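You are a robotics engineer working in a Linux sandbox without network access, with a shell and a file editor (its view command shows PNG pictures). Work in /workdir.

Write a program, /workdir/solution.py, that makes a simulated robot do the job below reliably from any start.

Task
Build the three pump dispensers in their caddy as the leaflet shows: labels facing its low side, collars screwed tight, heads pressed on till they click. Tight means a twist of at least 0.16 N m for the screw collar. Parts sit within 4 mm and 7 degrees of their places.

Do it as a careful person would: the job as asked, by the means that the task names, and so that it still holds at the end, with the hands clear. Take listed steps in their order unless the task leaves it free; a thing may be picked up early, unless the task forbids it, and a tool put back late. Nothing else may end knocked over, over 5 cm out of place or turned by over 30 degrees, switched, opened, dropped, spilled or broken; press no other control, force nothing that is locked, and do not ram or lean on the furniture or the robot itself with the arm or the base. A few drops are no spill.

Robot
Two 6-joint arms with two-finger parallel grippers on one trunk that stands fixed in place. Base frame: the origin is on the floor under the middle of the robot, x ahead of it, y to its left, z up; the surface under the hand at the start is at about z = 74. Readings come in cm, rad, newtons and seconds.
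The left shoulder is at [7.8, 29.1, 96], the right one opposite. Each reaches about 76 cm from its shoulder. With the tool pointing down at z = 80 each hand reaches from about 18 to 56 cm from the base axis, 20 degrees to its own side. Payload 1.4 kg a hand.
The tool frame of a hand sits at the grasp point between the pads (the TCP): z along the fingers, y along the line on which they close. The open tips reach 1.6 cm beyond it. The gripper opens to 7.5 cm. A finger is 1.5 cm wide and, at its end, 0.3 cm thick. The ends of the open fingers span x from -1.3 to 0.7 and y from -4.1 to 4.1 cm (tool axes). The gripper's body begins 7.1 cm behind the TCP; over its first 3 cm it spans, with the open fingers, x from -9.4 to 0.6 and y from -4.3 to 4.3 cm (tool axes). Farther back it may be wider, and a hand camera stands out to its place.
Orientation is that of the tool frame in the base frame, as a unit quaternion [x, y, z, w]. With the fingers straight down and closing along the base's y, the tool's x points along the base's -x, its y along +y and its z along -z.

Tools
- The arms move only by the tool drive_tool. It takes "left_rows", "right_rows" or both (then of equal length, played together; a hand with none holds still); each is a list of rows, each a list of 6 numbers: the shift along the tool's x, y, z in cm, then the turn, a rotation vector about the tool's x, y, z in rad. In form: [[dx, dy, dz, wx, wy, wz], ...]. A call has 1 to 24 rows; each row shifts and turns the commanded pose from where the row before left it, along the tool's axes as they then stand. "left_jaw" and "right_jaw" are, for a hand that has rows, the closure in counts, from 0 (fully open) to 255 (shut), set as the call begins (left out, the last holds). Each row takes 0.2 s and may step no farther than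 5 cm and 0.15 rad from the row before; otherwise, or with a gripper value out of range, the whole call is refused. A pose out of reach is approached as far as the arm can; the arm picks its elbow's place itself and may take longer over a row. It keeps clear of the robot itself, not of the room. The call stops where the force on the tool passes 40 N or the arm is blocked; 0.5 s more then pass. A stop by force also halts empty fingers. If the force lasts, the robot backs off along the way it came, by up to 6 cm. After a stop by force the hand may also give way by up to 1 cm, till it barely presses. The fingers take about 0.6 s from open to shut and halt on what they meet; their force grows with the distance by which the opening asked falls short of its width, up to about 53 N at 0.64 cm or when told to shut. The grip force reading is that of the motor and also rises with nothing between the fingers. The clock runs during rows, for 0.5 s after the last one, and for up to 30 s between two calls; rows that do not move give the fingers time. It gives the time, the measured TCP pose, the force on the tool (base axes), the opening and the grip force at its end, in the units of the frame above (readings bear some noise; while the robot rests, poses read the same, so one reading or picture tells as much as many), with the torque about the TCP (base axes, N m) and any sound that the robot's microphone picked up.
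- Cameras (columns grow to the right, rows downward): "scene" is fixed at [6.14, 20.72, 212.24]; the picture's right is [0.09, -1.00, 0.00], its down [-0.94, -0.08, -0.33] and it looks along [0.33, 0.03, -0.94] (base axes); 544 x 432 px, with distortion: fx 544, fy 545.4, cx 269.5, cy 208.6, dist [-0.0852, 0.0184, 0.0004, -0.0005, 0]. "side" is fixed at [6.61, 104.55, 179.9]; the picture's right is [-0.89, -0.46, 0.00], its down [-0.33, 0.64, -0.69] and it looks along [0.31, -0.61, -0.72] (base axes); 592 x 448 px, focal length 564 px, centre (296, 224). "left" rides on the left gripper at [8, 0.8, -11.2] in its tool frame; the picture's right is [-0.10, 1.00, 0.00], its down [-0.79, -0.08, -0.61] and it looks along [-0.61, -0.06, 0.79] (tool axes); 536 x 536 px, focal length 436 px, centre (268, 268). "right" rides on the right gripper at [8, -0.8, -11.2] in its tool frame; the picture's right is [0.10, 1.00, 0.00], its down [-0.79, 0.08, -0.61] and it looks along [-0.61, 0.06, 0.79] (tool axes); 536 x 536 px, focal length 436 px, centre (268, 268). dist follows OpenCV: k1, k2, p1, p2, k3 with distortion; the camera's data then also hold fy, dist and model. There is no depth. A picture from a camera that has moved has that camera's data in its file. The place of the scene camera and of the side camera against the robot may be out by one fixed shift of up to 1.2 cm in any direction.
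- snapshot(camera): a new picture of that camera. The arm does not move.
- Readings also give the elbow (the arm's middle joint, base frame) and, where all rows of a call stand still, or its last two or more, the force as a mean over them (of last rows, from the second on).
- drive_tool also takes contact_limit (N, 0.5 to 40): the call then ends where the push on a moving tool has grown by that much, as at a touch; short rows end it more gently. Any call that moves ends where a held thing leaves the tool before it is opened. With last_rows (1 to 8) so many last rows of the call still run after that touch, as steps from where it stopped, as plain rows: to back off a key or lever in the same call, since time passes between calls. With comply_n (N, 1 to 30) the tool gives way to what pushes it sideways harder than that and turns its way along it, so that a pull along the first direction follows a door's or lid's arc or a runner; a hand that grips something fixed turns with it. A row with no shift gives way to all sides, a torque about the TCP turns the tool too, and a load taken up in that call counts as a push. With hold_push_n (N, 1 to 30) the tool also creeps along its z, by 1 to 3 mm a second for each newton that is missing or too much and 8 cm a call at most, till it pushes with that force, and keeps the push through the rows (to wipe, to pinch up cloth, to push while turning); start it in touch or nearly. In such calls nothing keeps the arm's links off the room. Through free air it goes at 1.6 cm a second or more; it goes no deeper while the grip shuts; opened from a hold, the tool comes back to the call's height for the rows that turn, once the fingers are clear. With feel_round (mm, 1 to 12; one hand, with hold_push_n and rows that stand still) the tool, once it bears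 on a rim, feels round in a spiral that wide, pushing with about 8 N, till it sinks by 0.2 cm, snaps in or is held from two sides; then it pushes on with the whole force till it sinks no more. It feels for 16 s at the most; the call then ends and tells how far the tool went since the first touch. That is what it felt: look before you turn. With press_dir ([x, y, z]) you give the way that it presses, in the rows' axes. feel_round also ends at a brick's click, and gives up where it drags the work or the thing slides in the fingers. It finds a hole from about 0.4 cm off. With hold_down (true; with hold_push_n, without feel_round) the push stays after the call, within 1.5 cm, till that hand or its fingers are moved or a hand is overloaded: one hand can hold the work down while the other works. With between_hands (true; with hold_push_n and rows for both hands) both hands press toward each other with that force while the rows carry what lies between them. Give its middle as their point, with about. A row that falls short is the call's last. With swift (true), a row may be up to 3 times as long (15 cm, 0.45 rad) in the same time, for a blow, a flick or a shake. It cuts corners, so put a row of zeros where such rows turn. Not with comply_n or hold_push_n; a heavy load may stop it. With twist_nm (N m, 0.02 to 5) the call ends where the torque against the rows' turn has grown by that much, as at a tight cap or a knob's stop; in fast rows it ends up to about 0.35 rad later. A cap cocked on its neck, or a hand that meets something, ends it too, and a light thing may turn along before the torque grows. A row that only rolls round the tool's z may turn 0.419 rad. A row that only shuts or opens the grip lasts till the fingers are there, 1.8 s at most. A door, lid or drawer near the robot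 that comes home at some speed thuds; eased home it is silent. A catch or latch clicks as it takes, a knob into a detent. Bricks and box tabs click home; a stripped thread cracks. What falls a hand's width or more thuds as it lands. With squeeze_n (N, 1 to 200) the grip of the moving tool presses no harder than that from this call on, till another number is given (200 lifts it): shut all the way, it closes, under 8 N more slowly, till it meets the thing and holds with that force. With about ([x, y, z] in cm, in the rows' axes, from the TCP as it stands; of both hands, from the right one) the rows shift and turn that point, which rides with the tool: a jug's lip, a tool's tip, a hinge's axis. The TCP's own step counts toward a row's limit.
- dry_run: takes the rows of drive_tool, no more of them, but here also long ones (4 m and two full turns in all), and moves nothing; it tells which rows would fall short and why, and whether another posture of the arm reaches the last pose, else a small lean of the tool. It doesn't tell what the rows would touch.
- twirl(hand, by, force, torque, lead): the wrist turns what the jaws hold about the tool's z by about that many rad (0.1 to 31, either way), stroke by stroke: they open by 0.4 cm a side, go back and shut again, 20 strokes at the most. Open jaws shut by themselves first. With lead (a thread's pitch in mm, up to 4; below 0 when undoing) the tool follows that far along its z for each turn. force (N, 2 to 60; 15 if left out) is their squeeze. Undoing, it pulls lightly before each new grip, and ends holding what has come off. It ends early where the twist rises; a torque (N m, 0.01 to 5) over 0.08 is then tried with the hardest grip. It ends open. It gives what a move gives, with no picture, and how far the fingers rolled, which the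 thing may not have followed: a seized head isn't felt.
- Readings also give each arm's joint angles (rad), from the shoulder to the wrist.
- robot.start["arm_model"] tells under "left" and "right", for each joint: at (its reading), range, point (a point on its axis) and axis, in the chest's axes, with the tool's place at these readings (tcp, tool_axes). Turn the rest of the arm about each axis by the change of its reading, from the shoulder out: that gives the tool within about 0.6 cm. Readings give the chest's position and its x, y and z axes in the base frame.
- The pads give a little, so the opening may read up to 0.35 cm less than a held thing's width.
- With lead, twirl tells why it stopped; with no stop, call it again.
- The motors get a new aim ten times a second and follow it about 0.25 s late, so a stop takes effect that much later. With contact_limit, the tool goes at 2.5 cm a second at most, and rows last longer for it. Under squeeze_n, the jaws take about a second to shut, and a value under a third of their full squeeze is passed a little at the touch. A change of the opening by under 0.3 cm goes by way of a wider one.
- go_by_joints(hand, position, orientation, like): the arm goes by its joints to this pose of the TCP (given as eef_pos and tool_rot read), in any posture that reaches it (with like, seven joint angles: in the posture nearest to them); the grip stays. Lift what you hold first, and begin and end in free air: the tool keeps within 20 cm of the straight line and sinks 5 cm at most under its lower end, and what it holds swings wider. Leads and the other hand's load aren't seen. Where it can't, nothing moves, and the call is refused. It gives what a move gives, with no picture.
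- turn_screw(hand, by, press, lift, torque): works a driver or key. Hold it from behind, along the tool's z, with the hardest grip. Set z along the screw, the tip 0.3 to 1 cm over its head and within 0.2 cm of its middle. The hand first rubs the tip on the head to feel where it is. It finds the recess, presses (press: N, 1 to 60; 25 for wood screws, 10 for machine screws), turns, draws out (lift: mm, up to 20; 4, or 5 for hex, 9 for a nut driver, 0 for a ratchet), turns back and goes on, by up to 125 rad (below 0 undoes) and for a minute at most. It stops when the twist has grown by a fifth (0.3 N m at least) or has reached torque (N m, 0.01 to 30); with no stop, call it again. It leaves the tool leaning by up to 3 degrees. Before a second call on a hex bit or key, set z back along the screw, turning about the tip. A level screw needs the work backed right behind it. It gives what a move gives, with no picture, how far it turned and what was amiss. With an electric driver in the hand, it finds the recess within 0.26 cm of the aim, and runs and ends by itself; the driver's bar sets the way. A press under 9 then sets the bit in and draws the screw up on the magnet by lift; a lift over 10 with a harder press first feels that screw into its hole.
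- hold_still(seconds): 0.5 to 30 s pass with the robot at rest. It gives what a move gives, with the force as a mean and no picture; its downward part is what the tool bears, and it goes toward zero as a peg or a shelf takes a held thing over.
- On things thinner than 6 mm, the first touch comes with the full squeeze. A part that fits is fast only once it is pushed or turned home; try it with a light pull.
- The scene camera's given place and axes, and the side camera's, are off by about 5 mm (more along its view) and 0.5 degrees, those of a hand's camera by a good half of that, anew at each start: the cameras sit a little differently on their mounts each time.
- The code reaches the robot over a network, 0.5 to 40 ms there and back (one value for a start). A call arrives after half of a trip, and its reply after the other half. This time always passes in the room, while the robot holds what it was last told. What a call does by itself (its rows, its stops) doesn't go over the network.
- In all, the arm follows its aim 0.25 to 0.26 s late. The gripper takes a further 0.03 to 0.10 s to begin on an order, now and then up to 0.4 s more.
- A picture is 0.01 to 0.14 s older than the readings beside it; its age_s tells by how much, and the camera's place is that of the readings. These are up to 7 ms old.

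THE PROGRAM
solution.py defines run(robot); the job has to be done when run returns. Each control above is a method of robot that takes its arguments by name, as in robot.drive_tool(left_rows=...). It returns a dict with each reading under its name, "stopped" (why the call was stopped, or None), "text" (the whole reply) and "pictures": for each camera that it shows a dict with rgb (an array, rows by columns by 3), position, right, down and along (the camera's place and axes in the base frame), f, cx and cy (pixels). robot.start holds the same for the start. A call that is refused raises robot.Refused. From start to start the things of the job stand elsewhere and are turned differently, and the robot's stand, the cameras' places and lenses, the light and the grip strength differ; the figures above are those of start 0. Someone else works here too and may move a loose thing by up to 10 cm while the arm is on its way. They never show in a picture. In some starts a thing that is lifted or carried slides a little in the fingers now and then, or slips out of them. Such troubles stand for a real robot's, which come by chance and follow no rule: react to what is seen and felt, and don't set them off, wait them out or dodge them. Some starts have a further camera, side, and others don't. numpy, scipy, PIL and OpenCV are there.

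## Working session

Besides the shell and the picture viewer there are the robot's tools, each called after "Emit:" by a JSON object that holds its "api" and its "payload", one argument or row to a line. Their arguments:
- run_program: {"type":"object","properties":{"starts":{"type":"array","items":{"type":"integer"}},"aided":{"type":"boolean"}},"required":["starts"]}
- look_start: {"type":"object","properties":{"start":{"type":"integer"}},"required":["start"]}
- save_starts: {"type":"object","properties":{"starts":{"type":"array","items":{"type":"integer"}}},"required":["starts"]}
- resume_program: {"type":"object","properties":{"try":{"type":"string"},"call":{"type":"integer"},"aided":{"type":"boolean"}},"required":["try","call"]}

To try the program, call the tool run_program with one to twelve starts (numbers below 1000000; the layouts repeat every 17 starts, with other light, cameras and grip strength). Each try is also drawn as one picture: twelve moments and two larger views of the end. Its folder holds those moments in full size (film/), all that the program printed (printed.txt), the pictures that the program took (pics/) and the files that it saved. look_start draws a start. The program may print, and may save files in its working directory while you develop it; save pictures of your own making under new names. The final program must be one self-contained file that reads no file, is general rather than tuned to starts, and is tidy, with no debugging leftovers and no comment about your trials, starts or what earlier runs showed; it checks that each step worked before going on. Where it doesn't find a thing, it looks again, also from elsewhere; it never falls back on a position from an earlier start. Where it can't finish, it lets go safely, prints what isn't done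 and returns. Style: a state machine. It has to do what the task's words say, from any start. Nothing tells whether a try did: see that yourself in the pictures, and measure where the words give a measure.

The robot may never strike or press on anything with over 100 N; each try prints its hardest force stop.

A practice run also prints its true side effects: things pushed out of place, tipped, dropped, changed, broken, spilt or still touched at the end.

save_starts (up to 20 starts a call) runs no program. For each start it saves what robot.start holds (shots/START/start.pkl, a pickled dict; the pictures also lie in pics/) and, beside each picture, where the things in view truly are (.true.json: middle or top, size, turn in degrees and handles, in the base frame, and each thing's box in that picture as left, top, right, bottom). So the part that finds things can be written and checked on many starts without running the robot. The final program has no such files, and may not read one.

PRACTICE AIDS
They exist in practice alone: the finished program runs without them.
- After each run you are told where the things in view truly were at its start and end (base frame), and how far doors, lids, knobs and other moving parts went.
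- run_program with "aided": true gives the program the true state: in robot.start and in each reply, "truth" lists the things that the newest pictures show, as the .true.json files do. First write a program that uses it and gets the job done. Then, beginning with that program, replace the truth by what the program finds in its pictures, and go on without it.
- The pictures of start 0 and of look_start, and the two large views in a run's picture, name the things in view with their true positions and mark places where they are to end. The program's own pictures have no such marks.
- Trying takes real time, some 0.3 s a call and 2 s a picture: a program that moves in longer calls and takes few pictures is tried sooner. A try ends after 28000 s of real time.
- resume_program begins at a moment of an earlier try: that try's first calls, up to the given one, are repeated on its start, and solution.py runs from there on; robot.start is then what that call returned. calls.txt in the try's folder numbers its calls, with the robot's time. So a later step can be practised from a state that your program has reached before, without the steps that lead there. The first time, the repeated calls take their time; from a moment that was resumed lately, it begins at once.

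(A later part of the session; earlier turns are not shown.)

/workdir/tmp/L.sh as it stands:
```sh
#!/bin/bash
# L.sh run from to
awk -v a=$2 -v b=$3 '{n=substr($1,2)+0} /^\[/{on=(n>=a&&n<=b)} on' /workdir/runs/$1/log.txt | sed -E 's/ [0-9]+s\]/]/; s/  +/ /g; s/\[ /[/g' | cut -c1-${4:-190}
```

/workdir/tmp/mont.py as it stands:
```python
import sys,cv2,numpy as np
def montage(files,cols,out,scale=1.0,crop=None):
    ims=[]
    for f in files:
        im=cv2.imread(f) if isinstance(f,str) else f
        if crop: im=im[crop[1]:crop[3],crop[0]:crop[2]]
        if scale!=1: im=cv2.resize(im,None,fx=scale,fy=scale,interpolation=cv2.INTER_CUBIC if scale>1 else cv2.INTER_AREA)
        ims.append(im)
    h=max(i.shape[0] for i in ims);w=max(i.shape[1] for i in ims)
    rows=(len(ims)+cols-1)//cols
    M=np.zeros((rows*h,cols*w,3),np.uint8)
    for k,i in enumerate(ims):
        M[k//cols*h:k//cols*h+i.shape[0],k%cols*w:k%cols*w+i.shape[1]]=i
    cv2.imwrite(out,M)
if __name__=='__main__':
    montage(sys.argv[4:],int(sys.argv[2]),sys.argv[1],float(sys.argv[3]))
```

View /workdir/tmp/m.png

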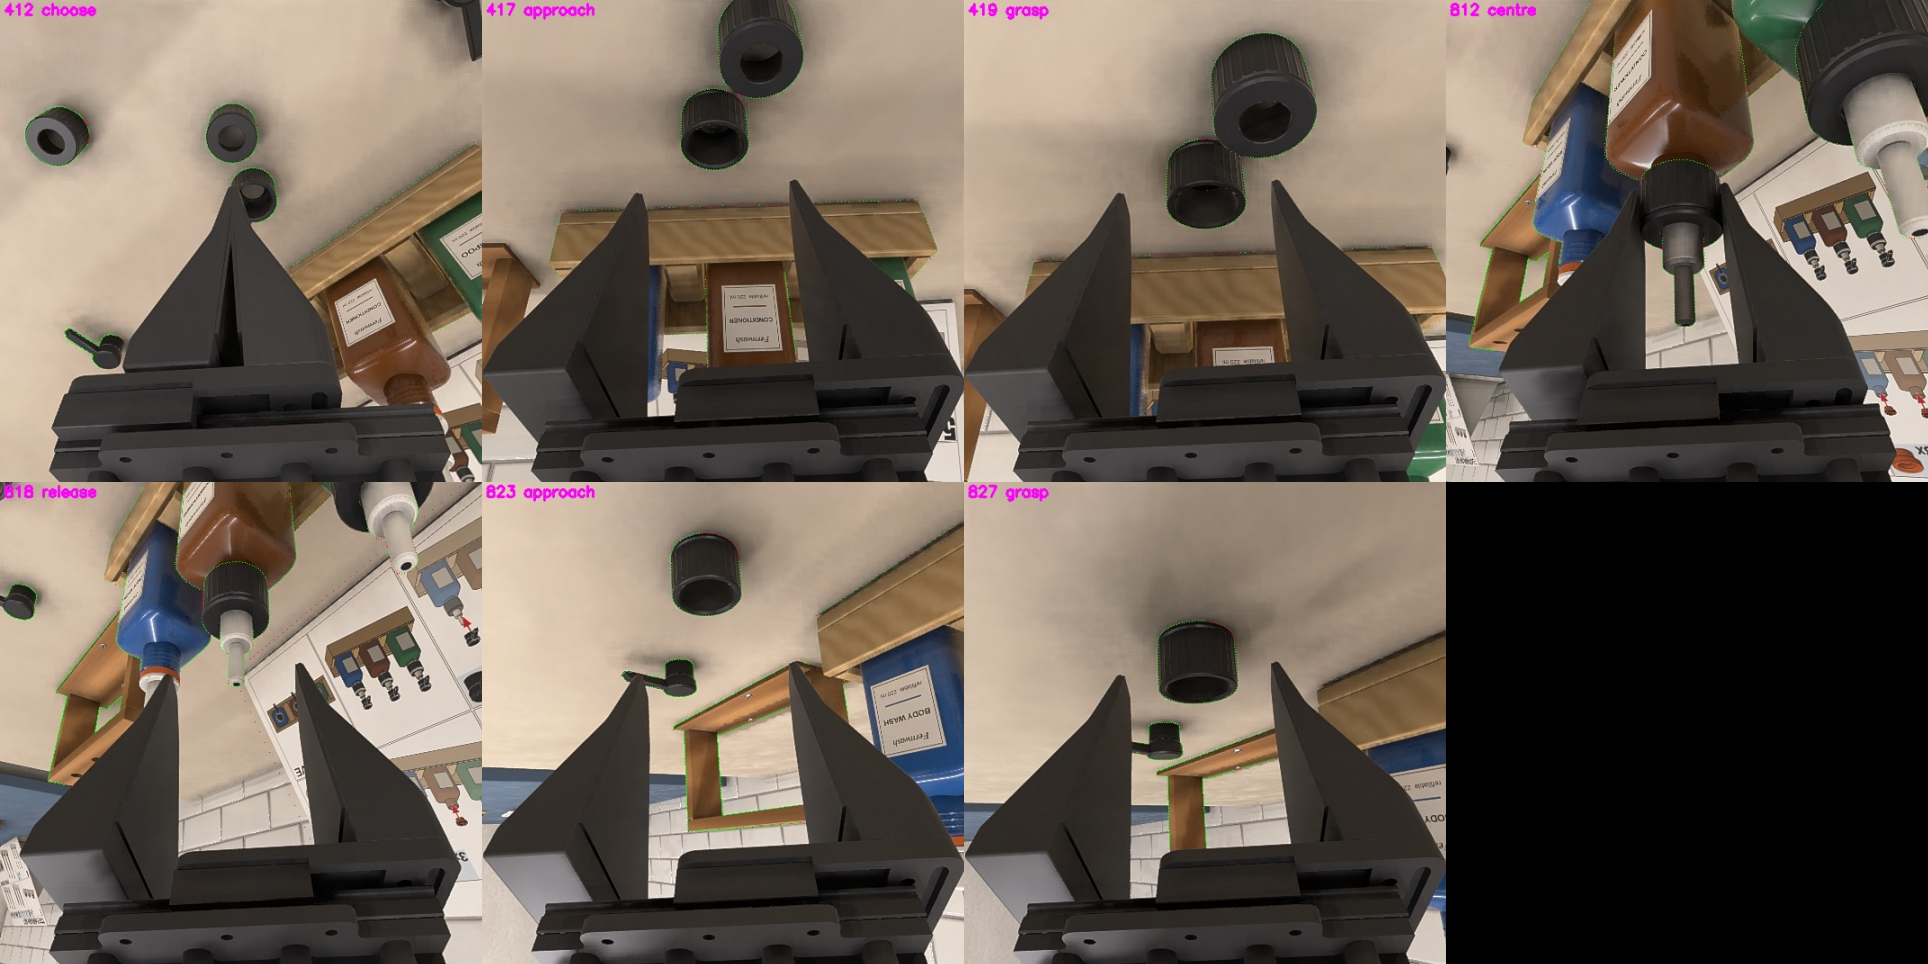

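```bash
cd /workdir && tmp/L.sh 021_start6 736 756 170 | grep -v settle; tmp/L.sh 021_start16 306 316 170| grep -v settle;  R=runs/021_start6; python tmp/mont.py tmp/m.png 4 .8 $R/o0629* $R/o074[0-3]* $R/o0753* runs/021_start16/o031[0-3]* runs/021_start16/o0328*
```

```text
[736] look side 0.4s 
[736] == approach collar of the blue bottle left cost 2.63 tilt -20 collar [52.06 2.06 74. ] 
[737] jaws (5.58,) 5.58 0.0
[740] look left 0.3s fin1.00 fin0.99 rac1.00 col0.58
[740] collar true [51.7 2.8 75.1] yaw -44.0 tilt 0 err [0.36 -0.73 0. ] dyaw 0.0 lean 0.0 Q0.58/1.00 
[740] == grasp collar of the blue bottle 
[743] look left 2.7s fin1.00 fin0.99 rac1.00 MISS collar
[743] collar true [51.7 2.8 75.1] yaw -44.0 tilt 0 err [0.36 -0.74 0. ] dyaw 0.0 lean 0.0 Q-1.00/1.00 
[743] PRINT collar of the blue bottle: the collar is no longer where it was
[743] collar true [51.7 2.8 75.1] yaw -44.0 tilt 0 err [0.36 -0.74 0. ] dyaw 0.0 lean 0.0
[743] == recover collar of the blue bottle 
[745] jaws (5.58,) 5.58 0.0
[746] == choose collar of the blue bottle 
[747] look scene 0.6s 
[748] look side 0.4s 
[748] == approach collar of the blue bottle left cost 3.99 tilt -30 collar [52.05 2.06 74. ] 
[749] jaws (5.58,) 5.58 0.1
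[751] look left 0.3s fin1.00 fin0.99 rac1.00 col0.68
[751] collar true [51.7 2.8 75.1] yaw -44.0 tilt 0 err [0.34 -0.75 0. ] dyaw -0.0 lean 0.0 Q0.68/1.00 
[751] == grasp collar of the blue bottle 
[753] look left 1.9s fin0.82 fin0.99 rac1.00 MISS collar
[753] collar true [51.7 2.8 75.1] yaw -44.0 tilt 0 err [0.34 -0.76 0. ] dyaw 0.0 lean 0.0 Q-1.00/1.00 
[753] PRINT collar of the blue bottle: the collar is no longer where it was
[753] collar true [51.7 2.8 75.1] yaw -44.0 tilt 0 err [0.34 -0.76 0. ] dyaw 0.0 lean 0.0
[753] == recover collar of the blue bottle 
[755] jaws (5.58,) 5.58 0.0
[756] == choose collar of the blue bottle 
[306] look left 0.5s fin0.96 fin0.99 gre1.00 blu0.92 sea0.90 sea1.00 bro0.99 pum1.00
[306] pump true [31.8 32.5 84.3] yaw 9.0 tilt 0 err [0.32 -0.33 -0.07] dyaw 0.0 lean 0.1 Q1.00/0.75 
[306] green true [31.8 32.4 81.3] yaw 180.0 tilt 0 err [0.3 -0.36 -0.01] dyaw -0.7 lean 0.3
[306] == verify pump of the green bottle 
[306] == choose pump of the green bottle 
[306] == gather pump of the brown bottle 
[306] == choose pump of the brown bottle 
[307] look scene 0.6s cad0.48
[308] look side 0.6s 
[308] == approach pump of the brown bottle left cost 1.59 tilt 40 pump [55.07 1.55 86. ] 
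[309] jaws (3.8899999999999997,) 3.86 0.0
[311] look left 0.4s fin1.00 fin0.99 rac1.00 pum0.81
[311] pump true [55. 2. 82.4] yaw -90.0 tilt 0 err [0.07 -0.42 -0.01] dyaw 0.0 lean 0.2 Q0.81/1.27 
[311] == grasp pump of the brown bottle 
[313] look left 0.6s fin1.00 fin0.99 rac0.53 pum0.76 MISS pump
[313] pump true [55. 2. 82.4] yaw -90.0 tilt 0 err [0.08 -0.4 -0.01] dyaw -0.0 lean 0.2 Q-1.00/1.62 
[313] PRINT pump of the brown bottle: the pump is no longer where it was
[313] pump true [55. 2. 82.4] yaw -90.0 tilt 0 err [0.08 -0.4 -0.01] dyaw -0.0 lean 0.2
[313] == recover pump of the brown bottle 
[315] jaws (3.86,) 3.86 0.1
[316] == choose pump of the brown bottle 
```

View /workdir/tmp/m.png

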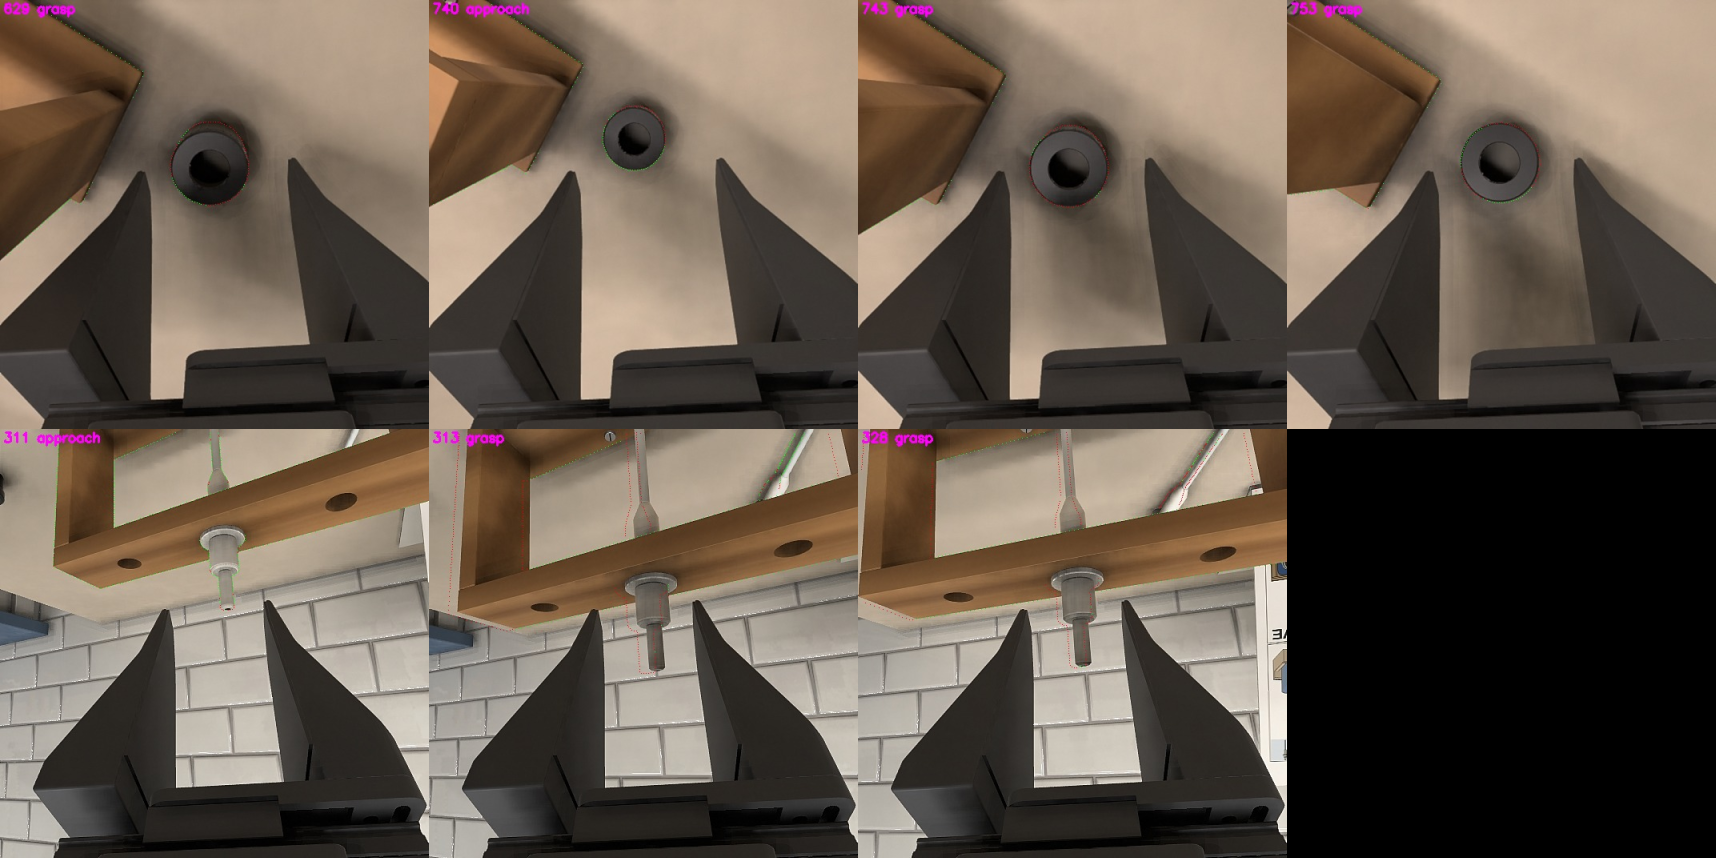

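```bash
cd /workdir && cat src/p3*.py; sed -n 222,268p src/p5*.py
```

```text
# ------------------------------------------------------------------------------------ vision

# Blur makes things look smaller by about this many pixels all round.
BLEED = .4


class View:
    """A camera's lens at a pose whose axes are the picture's right, down and along."""

    def __init__(self, picture, T):
        self.R, self.p = T[:3, :3], T[:3, 3]
        self.focal = np.array([picture['f'], picture.get('fy', picture['f'])])
        self.centre = np.array([picture['cx'], picture['cy']]) - .5
        self.distortion = picture.get('dist')
        self.size = np.array(picture['rgb'].shape[1::-1])

    def distort(self, xy):
        if self.distortion is None:
            return xy
        k1, k2, p1, p2, k3 = self.distortion
        x, y = xy[..., 0], xy[..., 1]
        r = np.minimum(x * x + y * y, 1.)
        gain = 1 + r * (k1 + r * (k2 + r * k3))
        return np.stack([x * gain + 2 * p1 * x * y + p2 * (r + 2 * x * x),
                         y * gain + p1 * (r + 2 * y * y) + 2 * p2 * x * y], -1)

    def project(self, points):
        q = (points - self.p) @ self.R
        return self.distort(q[..., :2] / np.maximum(q[..., 2:], .05)) * self.focal + self.centre

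    def depth(self, points):
        return (points - self.p) @ self.R[:, 2]

    def scale(self, point):
        """Pixels for each cm at that point."""
        return self.focal[0] / max(self.depth(point), 2.)

    def inside(self, pixels, border=4):
        return np.all((pixels > border) & (pixels < self.size - 1 - border), -1)

    def on_level(self, pixels, z):
        """Where the rays of these pixels meet the level z; far off if they don't."""
        seen = (np.asarray(pixels, float) - self.centre) / self.focal
        xy = seen
        for _ in range(4):
            xy = xy + seen - self.distort(xy)
        rays = xy @ self.R[:, :2].T + self.R[:, 2]
        reach = (z - self.p[2]) / (rays[..., 2:] + 1e-9)
        return self.p + rays * np.where(reach > 0, reach, 1e3)

    def slopes(self, points, normals):
        """How fast the pixels of points move along their normals with a twist of the points."""
        moved = self.project(points + .01 * EYE[:, None]) - self.project(points)
        pull = np.einsum('kij,ij->ik', moved, normals) / .01
        return np.c_[pull, np.cross(points, pull)]


def outline(shape, T, view, spacing=2.5):
    """Points on a shape's outline, in its own frame, and their outward normals in the picture."""
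    points, normals = [np.zeros((0, 3))], [np.zeros((0, 2))]
    eye = apply(inverse(T), view.p)
    for piece in shape.pieces:
        corners = apply(T, piece.points)
        if view.depth(corners).min() < .5:
            continue
        pixels = view.project(corners)
        start = cv2.convexHull(pixels.astype(np.float32), returnPoints=False).ravel()
        end = np.roll(start, -1)
        edges = pixels[end] - pixels[start]
        lengths = norm(edges, axis=1) + 1e-9
        way = np.r_[0, np.cumsum(lengths)]
        count = int(np.clip(way[-1] / spacing, 8, 240))
        at = (np.arange(count) + .5) * way[-1] / count
        k = np.searchsorted(way, at) - 1
        share = ((at - way[k]) / lengths[k])[:, None]
        found = piece.points[start[k]] * (1 - share) + piece.points[end[k]] * share
        free = np.ones(count, bool)
        for other in shape.pieces:
            if other is not piece:
                free &= np.isinf(other.hit(eye, found - eye, .02))
        points.append(found[free])
        normals.append((edges[k, ::-1] * (1, -1) / lengths[k, None])[free])
    return np.vstack(points), np.vstack(normals)


def sample(image, pixels):
    pixels = np.asarray(pixels, np.float32)
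    flat = pixels.reshape(-1, pixels.shape[-2], 2)
    values = cv2.remap(image, flat, None, cv2.INTER_LINEAR, borderMode=cv2.BORDER_REPLICATE)
    return values.reshape(pixels.shape[:-1] + image.shape[2:])


def commonest_colour(pixels):
    """The colour that most of the brighter pixels share."""
    logs = np.log(pixels + 1.)
    logs = logs[logs.mean(1) > np.percentile(logs.mean(1), 80) - .6]
    hues = np.diff(logs, axis=1)
    trials = hues[::max(1, len(hues) // 80)]
    close = norm(trials[:, None] - hues, axis=2) < .03
    return np.exp(np.median(logs[close[close.sum(1).argmax()]], axis=0)) - 1


class Photo:
    """A picture, balanced so that the table is grey, and its maps of the parts' colours.

    White things take on the shade of what is round them, and so do the bottles' glossy flanks
    when seen from close by: any edge may be theirs.
    """

    def __init__(self, rgb, table_colour, close):
        self.glossy = ('white', *COLOURS) if close else ('white',)
        self.image = rgb.astype(np.float32) / np.float32(table_colour)
        r, g, b = cv2.split(cv2.GaussianBlur(self.image, (0, 0), .6))
        total = r + g + b + .1
        self.light, self.red, self.yellow = (r + g + b) / 3, (r - g) / total, (g - b) / total
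        self.maps = {}

    def map(self, colour):
        if colour not in self.maps:
            self.maps[colour] = self.likeness(colour).astype(np.float32)
        return self.maps[colour]

    def likeness(self, colour):
        light, red, yellow = self.light, self.red, self.yellow
        if colour == 'orange':
            return ramp(red, .07, .17) * ramp(red - 1.15 * yellow, -.01, .03)
        if colour == 'brown':
            return ramp(red, .03, .09) * ramp(red - 1.15 * yellow, -.03, .01) * ramp(light, .8, .55)
        if colour == 'wood':
            return (ramp(yellow, .02, .055) * ramp(yellow - 1.05 * red, -.01, .01)
                    * ramp(red, 0, .02))
        if colour == 'rack':
            return ramp(red, .04, .09) * ramp(red - .7 * yellow, -.01, .015)
        if colour == 'green':
            return ramp(red, -.04, -.1) * ramp(yellow, -.05, 0)
        if colour == 'blue':
            return ramp(yellow, -.06, -.13) * ramp(red, -.01, -.05)
        if colour == 'dark':
            return ramp(light, .75, .4) * ramp(np.hypot(red, yellow + .015), .11, .06)
        if colour == 'table':
            return ramp(light, .4, .6) * ramp(np.hypot(red, yellow), .04, .02) * (1 - self.map('paper'))
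        if colour == 'paper':
            return ramp(light, .6, .8) * ramp(red + yellow, -.01, -.025)
        return (ramp(light, .4, .6) * ramp(red + yellow, 0, -.03)
                * ramp(np.hypot(red, yellow + .02), .09, .05))

    def grain(self, width):
        """How clearly the picture has edges of one direction, as vectors of twice their angle."""
        if width not in self.maps:
            image = cv2.GaussianBlur(np.sqrt(self.image), (0, 0), .4 + .3 * width)
            x, y = (cv2.Sobel(image, -1, k, 1 - k) * width / 8 for k in (1, 0))
            sums = np.dstack([(x * x - y * y).sum(2), (2 * x * y).sum(2), (x * x + y * y).sum(2)])
            sums = cv2.GaussianBlur(sums, (0, 0), .8 * width)
            self.maps[width] = sums[..., :2] / (sums[..., 2:] + 2e-4)
        return self.maps[width]

    def borders(self, pixels, normals, width):
        """How well the picture's edges, of whatever colours, run across the normals."""
        x, y = np.moveaxis(normals, -1, 0)
        grain = sample(self.grain(width), pixels)
        return grain[..., 0] * (x * x - y * y) + grain[..., 1] * 2 * x * y

    def edges(self, colour, pixels, normals, reach):
        """Offset along each normal to where the colour ends, and how clear that edge is."""
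        steps = np.arange(-int(2 * reach) - 8, int(2 * reach) + 9) / 2
        lines = pixels[:, None] + steps[:, None] * normals[:, None]
        aside = normals[:, None, ::-1] * (-.6, .6)
        colours = (sample(self.image, lines + aside) + sample(self.image, lines - aside)) / 2
        sums = np.cumsum(sample(self.map(colour), lines), 1)
        at = np.arange(8, len(steps) - 8)
        drop = (sums[:, at - 2] - sums[:, at - 7] - sums[:, at + 6] + sums[:, at + 1]) / 5
        contrast = norm(colours[:, at + 1] - colours[:, at - 1], axis=2)
        if colour in self.glossy:
            drop = np.maximum(drop, self.borders(lines[:, at], normals[:, None], 1) - .2)
        best = (np.maximum(drop, 0) * contrast * (1 - .4 * (steps[at] / (reach + 1)) ** 2)).argmax(1)
        row = np.arange(len(pixels))
        near = at[best, None] + np.arange(-3, 4)
        change = colours[row, near[:, -1]] - colours[row, near[:, 0]]
        slope = colours[row[:, None], near + 1] - colours[row[:, None], near - 1]
        mass = np.maximum(np.einsum('ijk,ik->ij', slope, change), 0) ** 2 + 1e-15
        clear = ramp(drop[row, best], .15, .45) * ramp(contrast[row, best], .02, .08)
        return (mass * steps[near]).sum(1) / mass.sum(1) + BLEED, clear

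    def search(self, colour, pixels, normals, window, blocked):
        """Shifts of an outline within a window, and how well it borders the colour at each."""
        step = max(1., window / 14)
        shifts = np.c_[tuple(grid(*[np.arange(-int(window / step), int(window / step) + 1)] * 2))]
        every = 1 + len(pixels) // 100
        lines = pixels[::every] + step * shifts[:, None]
        reach = normals[::every] * (.5 + step)
        inner, outer = (sample(self.map(colour), lines + k * reach) for k in (-1, 1))
        fit = inner - outer
        if colour in self.glossy:
            fit = .4 * fit + .7 * self.borders(lines, normals[::every], round(.4 + step / 2))
        usable = 1 - sample(blocked, lines)
        return step * shifts, (fit * usable).sum(1) / np.maximum(usable.sum(1), .7 * usable.shape[1])


                belief.x, belief.P = self.x, self.P

    # ---- what the outline alone doesn't tell

    def label_vote(self, bottle):
        """Above 0 if the faces that should bear labels are light in the middle, and no others."""
        view, scenery, vote = self.view, self.scenery(self.bodies), 0.
        x, z = grid(np.linspace(-1.1, 1.1, 5), (3.3, 4.7, 5.4, 6.1, 6.9, 7.6, 8.8))
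        for face in range(4):
            T = bottle.at(self.x) @ standing((0, 0, 0), face * math.pi / 2)
            points = apply(T, np.c_[x, 0 * x - 2.55, z])
            ray = points.mean(0) - view.p
            facing = T[:3, 1] @ ray / norm(ray)
            if facing > .2 and not scenery.hides(points, None, bottle).any():
                light = sample(self.photo.light, view.project(points)).reshape(5, -1).mean(0)
                contrast = math.log(light[1:-1].mean() / light[[0, -1]].mean())
                weight = min(facing * view.scale(points.mean(0)) / 3, 1.5)
                vote += (-1) ** face * weight * np.clip((contrast - .3) / .2, -1, 1)
        return vote

    def side_vote(self, caddy):
        """Above 0 if the caddy fits better as it is than turned round."""
        scenery = self.scenery([b for b in self.bodies if b is not caddy])
        kept, turned = (self.settle(caddy.shape, caddy.at(self.x) @ standing((0, 0, 0), yaw), scenery)[0]
                        for yaw in (0, math.pi))
        return (kept - turned) / .15 if min(kept, turned) > .1 else 0.

    def nozzle_scores(self, head, yaws):
        """How well a dark bar with two sharp edges shows at each turn, and if it should show."""
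        view, T = self.view, head.at(self.x)
        bars = np.linspace((0, -1.8, 1.66), (0, -4, 1.6), 10) @ np.swapaxes(turn(2, yaws), 1, 2)
        eye, points = apply(inverse(T), view.p), bars.reshape(-1, 3)
        shown = ~self.scenery(self.bodies).hides(apply(T, points), 'dark', head)
        for piece in head.shape.pieces[:2]:
            shown &= np.isinf(piece.hit(eye, points - eye, .15))
        shown, pixels = shown.reshape(len(yaws), -1), view.project(apply(T, bars))
        across = (pixels[:, -1:] - pixels[:, :1])[..., ::-1] * (1, -1)
        across /= norm(across, axis=2, keepdims=True) + 1e-9
        widths = np.linspace(.3, .51, 4)[:, None, None, None] * view.scale(T[:3, 3])
        outer, inner = (sample(self.photo.light, [pixels + side * (widths + step) * across
                                                  for side in (1, -1)]) + .05 for step in (1.5, -1.5))
        bar = ramp((outer / inner).max(1).min(0), 1.1, 1.5) * sample(self.photo.map('dark'), pixels)
        return (shown * bar).sum(1) / np.maximum(shown.sum(1), 4), shown.sum(1) > 5

    def find_nozzle(self, head):
        """Turns a head the way in which its nozzle shows. Tells if it did."""
        yaws = wrap(np.radians(np.arange(0, 360, 2)))
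```

```bash
cd /workdir && tmp/L.sh 021_start26 338 366 170 | grep -v "true \[.*\] yaw.*dyaw.*lean [0-9.]*$"; tmp/L.sh 021_start29 350 366 170 | grep -v "true \[.*\] yaw.*dyaw.*lean [0-9.]*$"
```

```text
[339] look left 1.0s gre0.95 col0.87 pum0.89
[339] collar true [56.2 23.3 93.8] yaw -7.0 tilt 1 err [0.18 -0.39 0.04] dyaw -0.0 lean 0.3 Q0.87/0.67 inhand [0.1 0.01 0. ] [-0. -0.2 0.1]
[339] == thread collar of the green bottle 
[342] settle 3 calls err 0.64 [0.02 0.01 0.1 ]
[343] st F [2.3, -0.7, -0.5] M [-0.05, 0.03, -0.04] lag [4 -28 23 -19 16 13] open 3.05 off 0.19 2.50 
[344] look left 1.2s gre0.83 col0.78 pum1.00
[344] collar true [56.3 23.5 90.3] yaw -6.0 tilt 0 err [0.19 -0.38 0.08] dyaw 0.0 lean 0.3 Q0.78/0.67 inhand [0.1 0.01 0. ] [-0. -0.2 0.1]
[344] == centre collar of the green bottle 
[347] settle 3 calls err 1.17 [-0.03 -0.07 0.21]
[348] look left 1.2s gre0.86 col0.85 pum0.99
[348] collar true [56.1 23.3 89.7] yaw -8.0 tilt 1 err [0.13 -0.44 0.03] dyaw -0.0 lean 12.9 Q0.85/0.58 inhand [-0.02 -0.01 0.16] [1.1 -13.7 0.1]
[351] settle 3 calls err 1.41 [0.01 -0.07 0.14]
[351] == work_in collar of the green bottle 
[352] st F [-1.4, -0.2, 5.3] M [0.03, -0.05, 0.0] lag [-4 41 42 -19 11 15] open 3.05 off 0.52 1.63 
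[353] st F [1.1, -0.6, 3.9] M [0.06, -0.01, 0.03] lag [-4 -17 86 -45 -13 -18] open 3.05 off 0.53 1.60 
[354] st F [-3.2, 0.0, 3.6] M [0.0, -0.06, -0.03] lag [-5 59 -13 34 14 23] open 3.05 off 0.12 0.96 
[355] st F [1.0, -0.5, 5.0] M [0.06, 0.03, 0.03] lag [-5 -4 68 -33 -6 -21] open 3.05 off 0.27 1.00 
[356] st F [-2.5, 0.9, 6.9] M [-0.05, -0.01, -0.04] lag [-5 63 15 25 14 28] open 3.05 off 0.07 0.91 
[356] PRINT collar of the green bottle: it caught on the rim
[356] == recover collar of the green bottle 
[358] == choose collar of the green bottle 
[358] == align collar of the green bottle 
[360] look left 1.0s cad0.65 rac1.00 col1.00 col0.99 hea1.00 vcad1.4
[360] collar true [33.7 6.4 78. ] yaw -49.0 tilt 14 err [0.14 -0.22 0.02] dyaw 0.0 lean 11.4 Q1.00/0.70 inhand [0.08 0.01 0. ] [-0.1 -2.5 0.2]
[360] == set_down collar of the green bottle 
[361] st F [-2.3, 2.8, 10.3] M [-0.05, -0.12, 0.01] lag [3 29 25 -3 -18 15] open 3.05 off 0.30 0.15 
[361] == release collar of the green bottle 
[363] jaws (4.65,) 4.68 0.1
[363] PRINT collar of the green bottle: a pose is out of reach of the left arm
[363] == recover collar of the green bottle 
[365] jaws (4.78,) 4.8 0.0
[365] PRINT collar of the green bottle: a pose is out of reach of the left arm
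[365] == recover collar of the green bottle 
[365] == choose collar of the green bottle 
[366] look scene 0.6s bro0.47 pum0.50
[351] look left 0.3s gre0.94 col1.00 pum0.85
[351] collar true [52. 15.6 95.4] yaw 118.0 tilt 0 err [-0.16 -0.33 -0. ] dyaw 0.0 lean 0.3 Q1.00/0.61 inhand [0.06 0.01 -0.03] [-0. -0.2 -0. ]
[353] look left 0.4s gre0.89 col0.87 pum0.71 pum0.88
[353] collar true [52.2 15.4 93.3] yaw 116.0 tilt 1 err [-0.22 -0.27 0.04] dyaw 0.0 lean 0.6 Q0.87/0.61 inhand [0.06 0.01 -0.03] [-0. -0.2 -0.1]
[353] == thread collar of the green bottle 
[354] settle 1 calls err 0.98 [0.1 -0.04 -0.09]
[355] st F [2.6, 0.0, 0.2] M [0.03, 0.0, -0.02] lag [1 -28 26 -19 9 13] open 3.09 off 0.26 2.53 
[356] look left 0.4s gre0.94 col0.97 pum0.85
[356] collar true [52.5 15.6 90.3] yaw 117.0 tilt 1 err [-0.2 -0.3 0.1] dyaw -0.0 lean 0.6 Q0.97/0.61 inhand [0.06 0.01 -0.04] [-0. -0.3 -0. ]
[356] == centre collar of the green bottle 
[357] settle 1 calls err 0.97 [0.04 0.09 0.1 ]
[358] look left 1.1s gre0.93 col0.85 pum0.83
[358] collar true [52.3 15.5 89.8] yaw 119.0 tilt 1 err [-0.32 -0.21 0.01] dyaw 0.0 lean 13.2 Q0.85/0.52 inhand [-0.03 0. -0.03] [0.3 -13.8 -0. ]
[361] settle 3 calls err 2.77 [-0.18 -0.03 0.11]
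[361] == work_in collar of the green bottle 
[362] st F [-1.0, 0.8, 6.0] M [0.05, 0.02, 0.04] lag [5 46 20 -12 -7 -12] open 3.09 off 0.13 1.08 
[363] st F [-0.24, 0.18, 6.73] M [-0.02, 0.03, 0.02] lag [7 37 54 -33 10 -13] open 3.09 off 0.13 1.04 
[364] st F [-1.42, 0.58, 6.96] M [0.03, -0.01, 0.01] lag [7 63 10 -8 11 -13] open 3.09 off 0.14 1.12 
[365] st F [0.13, -0.18, 11.56] M [0.0, 0.03, 0.01] lag [7 71 17 -12 7 -13] open 3.09 off 0.21 1.12 
[366] st F [-1.88, 0.82, 9.89] M [0.02, 0.02, 0.03] lag [7 66 45 -25 -12 -6] open 3.09 off 0.19 1.14 
[366] PRINT collar of the green bottle: it caught on the rim
[366] == recover collar of the green bottle 
```

```bash
cd /workdir; cat src/p1*.py; sed -n 205,223p src/p5*.py; cat tmp/t_fetch.py; tmp/L.sh 021_start26 830 850 170 | grep -v settle | head -40
```

```text
"""Builds three pump dispensers in their caddy.

One filter keeps the poses of the parts, the cameras and the errors of both arms, and every
picture refines it by fitting the known outlines of the parts. A state machine fetches the parts
in the leaflet's order, lines each one up by sight, seats it by feel and checks the result.

Lengths are in cm, angles in rad, forces in N and torques in N m.
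"""
import contextlib
import itertools
import math
from typing import NamedTuple

import cv2
import numpy as np
from scipy.spatial import ConvexHull
from scipy.spatial.transform import Rotation

# ---------------------------------------------------------------------------------- geometry

TABLE = 74.0
EYE = np.eye(3)
UP = EYE[2]
norm = np.linalg.norm


class Setback(Exception):
    """A step did not work as planned."""


class Slip(Setback):
    """A part has left the hand that held it."""


def ramp(x, zero, one):
    return np.clip((x - zero) / (one - zero), 0, 1)


def wrap(angle, period=2 * math.pi):
    return (angle + period / 2) % period - period / 2


def cross_matrix(v):
    return np.array([[0, -v[2], v[1]], [v[2], 0, -v[0]], [-v[1], v[0], 0]])


def rotation(vector):
    return cv2.Rodrigues(np.array(vector, float))[0]


def rotvec(R):
    return Rotation.from_matrix(R).as_rotvec()


def turn(axis, angle):
    """Rotation about the x, y or z axis (0, 1, 2), for one angle or an array of them."""
    c, s = np.cos(angle), np.sin(angle)
    i, j = (axis + 1) % 3, (axis + 2) % 3
    R = np.zeros(np.shape(angle) + (3, 3))
    R[..., axis, axis] = 1
    R[..., i, i], R[..., i, j], R[..., j, i], R[..., j, j] = c, -s, s, c
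    return R


def pose(R=EYE, p=(0, 0, 0)):
    """Homogeneous matrix, or an array of them."""
    T = np.zeros(max(R.shape[:-2], np.shape(p)[:-1], key=len) + (4, 4))
    T[..., :3, :3], T[..., :3, 3], T[..., 3, 3] = R, p, 1
    return T


def shift(p):
    return pose(EYE, p)


def standing(p, yaw=0.):
    return pose(turn(2, yaw), p)


def inverse(T):
    R = np.swapaxes(T[..., :3, :3], -1, -2)
    return pose(R, -(R @ T[..., :3, 3:])[..., 0])


def apply(T, points):
    return np.asarray(points) @ T[:3, :3].T + T[:3, 3]


def yaw_of(T):
    return math.atan2(T[1, 0] - T[0, 1], T[0, 0] + T[1, 1])


def lean_of(T):
    return math.acos(min(1., T[2, 2]))


def blend(A, B, share):
    """The pose that lies a share of the straight way from A to B."""
    R = A[:3, :3] @ rotation(share * rotvec(A[:3, :3].T @ B[:3, :3]))
    return pose(R, A[:3, 3] + share * (B[:3, 3] - A[:3, 3]))


def gap(A, B):
    """Distance and angle between two poses."""
    cosine = (np.sum(A[:3, :3] * B[:3, :3]) - 1) / 2
    return norm(A[:3, 3] - B[:3, 3]), math.acos(max(-1., min(1., cosine)))


def tool_axes(heading, tilt, roll=0.):
    """Fingers that lean by tilt from straight down toward heading, rolled about themselves."""
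    return turn(2, heading) @ turn(1, math.pi - tilt) @ turn(2, roll)


def grid(*axes):
    return [a.ravel() for a in np.meshgrid(*axes, indexing='ij')]


# -------------------------------------------------------------------------------- kinematics

SIDES = {'left': -1, 'right': 1}
SHOULDER, UPPER_ARM, FOREARM, ELBOW_OFFSET, WRIST = 2., 26.4, 24.5, 6., 7.4
HAND = np.array([4.4, 0, 16.65])
PAD, FLANK = np.array([0, 0, .9]), np.array([0, .47, .65])
LOWEST = np.array([-2.583, -1.535, .035, -1.535, .035, -2.059])
HIGHEST = np.array([3.019, 2.059, 3.054, 1.535, 3.106, 2.059])
STIFFNESS = np.array([80., 80, 80, 10, 10, 10])
FRICTION = np.array([6, 17, 16, 15, 12, 10]) * 1e-3


def base_of(sign):
    return np.array([6., -30 * sign, 96])


def links(sign, q):
    """Axes and origins of the six links, and the TCP, for joint angles of shape (..., 6)."""
    q = np.moveaxis(q, -1, 0)
    R = [turn(2, sign * q[0])]
    R += [R[0] @ turn(1, pitch) for pitch in np.cumsum(q[1:4], axis=0)]
    R.append(R[3] @ turn(0, sign * (q[4] - math.pi / 2)))
    R.append(R[4] @ turn(2, sign * q[5]))
    steps = ((SHOULDER, 0, 0), (0, 0, UPPER_ARM), (-ELBOW_OFFSET, 0, FOREARM), (0, 0, WRIST),
             (0, 0, 0), HAND)
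    p = [base_of(sign) + 0 * R[0][..., 0]]
    for axes, step in zip(R, steps):
        p.append(p[-1] + axes @ np.array(step, float))
    return R, p


def forward(sign, q):
    R, p = links(sign, q)
    return pose(R[5], p[6])


def backward(sign, T, excess=0.):
    """Joint angles for tool poses of shape (..., 4, 4); NaN where the arm is too short.

    A pose that is too far by less than excess is served by a nearly straight arm.
    """
    x, y, z = np.moveaxis(T[..., :3, 3] - T[..., :3, :3] @ HAND - base_of(sign), -1, 0)
    heading = np.arctan2(y, x)
    R = turn(2, -heading) @ T[..., :3, :3]
    pitch = np.arctan2(R[..., 0, 2], R[..., 2, 2]) % (2 * math.pi)
    R = turn(1, -pitch) @ R
    swing = np.arctan2(-R[..., 1, 2], R[..., 2, 2])
    R = turn(0, -swing) @ R
    out, up = np.hypot(x, y) - SHOULDER - WRIST * np.sin(pitch), z - WRIST * np.cos(pitch)
    lower = math.hypot(FOREARM, ELBOW_OFFSET)
    cosine = (out ** 2 + up ** 2 - UPPER_ARM ** 2 - lower ** 2) / (2 * UPPER_ARM * lower)
    within = (cosine > -1) & (np.hypot(out, up) < UPPER_ARM + lower - .2 + excess)
    cosine = np.where(within, np.minimum(cosine, .985), np.nan)
    bend = np.arccos(cosine)
    lift = np.arctan2(out, up) - np.arctan2(lower * np.sin(bend), UPPER_ARM + lower * cosine)
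    elbow = bend + math.atan2(ELBOW_OFFSET, FOREARM)
    return np.stack([sign * heading, lift, elbow, pitch - lift - elbow, sign * swing + math.pi / 2,
                     sign * np.arctan2(R[..., 1, 0], R[..., 0, 0])], -1)


def joint_axes(sign, R):
    return np.array([sign * UP, R[1][:, 1], R[2][:, 1], R[3][:, 1], sign * R[4][:, 0],
                     sign * R[5][:, 2]])


def weight_torques(sign, q):
    """Torque of the arm's own weight about each joint."""
    R, p = links(sign, q)
    middles = np.array([p[0], (p[1] + p[2]) / 2, (p[2] + p[3]) / 2, (p[3] + p[4]) / 2,
                        p[4] + 2 * R[5][:, 2], p[4] + R[5] @ [.5, 0, 7.5]])
    weights = np.array([0, 1.3, 1., .45, .4, .6]) * .0981
    levers = np.array([weights[j:] @ (middles[j:] - p[j]) for j in range(6)])
    return np.sum(np.cross(UP, levers) * joint_axes(sign, R), 1)


            self.x, self.P, self.qualities = belief.x, belief.P, {}

    def reconsider(self, part):
        """Takes a part to have slid in the fingers, or in its place, if it then fits better."""
        belief, faint = self.world.belief, part.shape.colour == 'white'
        for slide, swing in ((1.5, 0), (1, 1), (3, 3)):
            firm = self.firmness.get(part, 0)
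            if firm > (.65 if faint else .8):
                return
            before = belief.P.copy(), self.x, self.P, self.qualities, self.firmness
            part.unsettle(slide, swing)
            self.match()
            if self.firmness.get(part, 0) < max(firm + (.2 if faint else .15), .5):
                belief.P, self.x, self.P, self.qualities, self.firmness = before
            elif swing:
                return
            else:
                belief.x, belief.P = self.x, self.P

from t_plan import *
def desc(p):
    if not p.arm: return 'none'
    k='borrow' if p.part.kind=='pump' else 'drag' if p.place.entry==0 else 'aside'
    s='%s %s %.1f'%(k,p.arm.side[0],p.cost)
    if k=='borrow': s+=' tilt %.0f'%tilt(p.grip)
    else: s+=' to %s'%p.place.T[:2,3]
    return s
if __name__=='__main__':
  for s in map(int,sys.argv[1:]):
    b=world_from_truth(s);w=b.world
    for t in w.things:
        if t.located and t.kind in('seal','collar','head'):
            tr=S.trouble(b.arms,t)
            if tr>2:
                t0=time.time();A=S.plan_aside(b.arms,t);o=['%d %s %s trouble %.1f'%(s,t.kind,t.p[:2],tr),desc(A)]
                if A.cost>3:
                    mv=S.drag_moves(b.arms,t);o.append('moves %d %.0fs'%(len(mv),time.time()-t0))
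                    if mv:
                        o+=[desc(S.plan_drag(a,t,mv)) for a in b.arms];o.append('%.0fs'%(time.time()-t0))
                        for a in b.arms:
                            p=S.plan_borrow(a,t,mv);o.append(desc(p))
                            if p.arm:
                                d=S.plan_drag(a,t,mv,S.inverse(p.grip));o.append('(%s lean %.0f q %s)'%(desc(d),math.degrees(S.lean_of(d.grip)),a.tool.joints_for(S.shift(t.p)@d.grip@p.grip)))
                print(*o,'%.0fs'%(time.time()-t0),sep=' | ',flush=True)
[830] look right 0.5s fin1.00 fin1.00 cad0.74 rac0.96 hea0.79
[830] head true [52.6 -21.3 75.1] yaw -44.0 tilt 0 err [0.04 -0.32 -0.01] dyaw -0.6 lean 0.1 Q0.79/1.00 
[830] == grasp head of the blue bottle 
[832] look right 0.4s fin0.99 fin1.00 rac0.94 hea0.69
[832] head true [52.6 -21.3 75.1] yaw -44.0 tilt 0 err [0.05 -0.31 -0.01] dyaw -0.5 lean 0.1 Q0.69/1.00 
[834] jaws (0, 45) 2.35 41.5
[836] look right 0.3s rac0.92 hea0.93
[836] head true [53. -21.3 78. ] yaw -45.0 tilt 2 err [0.02 -0.41 -0.09] dyaw 0.2 lean 1.4 Q0.93/0.57 inhand [0.02 -0. -0.02] [0. -0.7 0.2]
[836] == align head of the blue bottle 
[837] TEXT None ['heard: thud']
[838] TEXT stopped in row 4 (right hand): the held thing left the tool; the commanded pose is now the measured one ['stopped in row 4 (right hand): the held thing left th
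[838] Traceback (most recent call last):
 File "solution.py", line 2102, in step
 self.state = self.state()
 ~~~~~~~~~~^^
 File "solution.py", line 2484, in align
 arm.travel(arm.postures(hover))
 ~~~~~~~~~~^^^^^^^^^^^^^^^^^^^^^
 File "solution.py", line 1605, in travel
 self.follow(path)
 ~~~~~~~~~~~^^^^^^
 File "solution.py", line 1540, in follow
 stopped = self.command(aims)
 File "solution.py", line 1517, in command
 raise Slip('the %s slipped out of the %s hand' % (load.kind, self.side))
<run_path>.Slip: the head slipped out of the right hand

[838] PRINT head of the blue bottle: the head slipped out of the right hand
[838] head true [38.7 -1.5 75.1] yaw -103.0 tilt 0 err [1.14 -0.2 8.2 ] dyaw -3.9 lean 10.1
[838] == slipped head of the blue bottle 
[838] == recover head of the blue bottle 
[838] == choose head of the blue bottle 
[839] look scene 2.0s 
[840] STAND from None head true [38.7 -1.5 75.1] yaw -103.0 tilt 0 err [1.79 0.88 -0. ] dyaw -85.5 lean 0.0
[840] look side 4.5s 
[843] look right 0.5s rac0.99 hea1.00
[843] == choose head of the blue bottle 
[844] look scene 0.5s 
[845] look side 0.4s 
[845] == approach head of the blue bottle left cost 0.55 tilt 15 head [40.24 -2.1 74. ] 
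```

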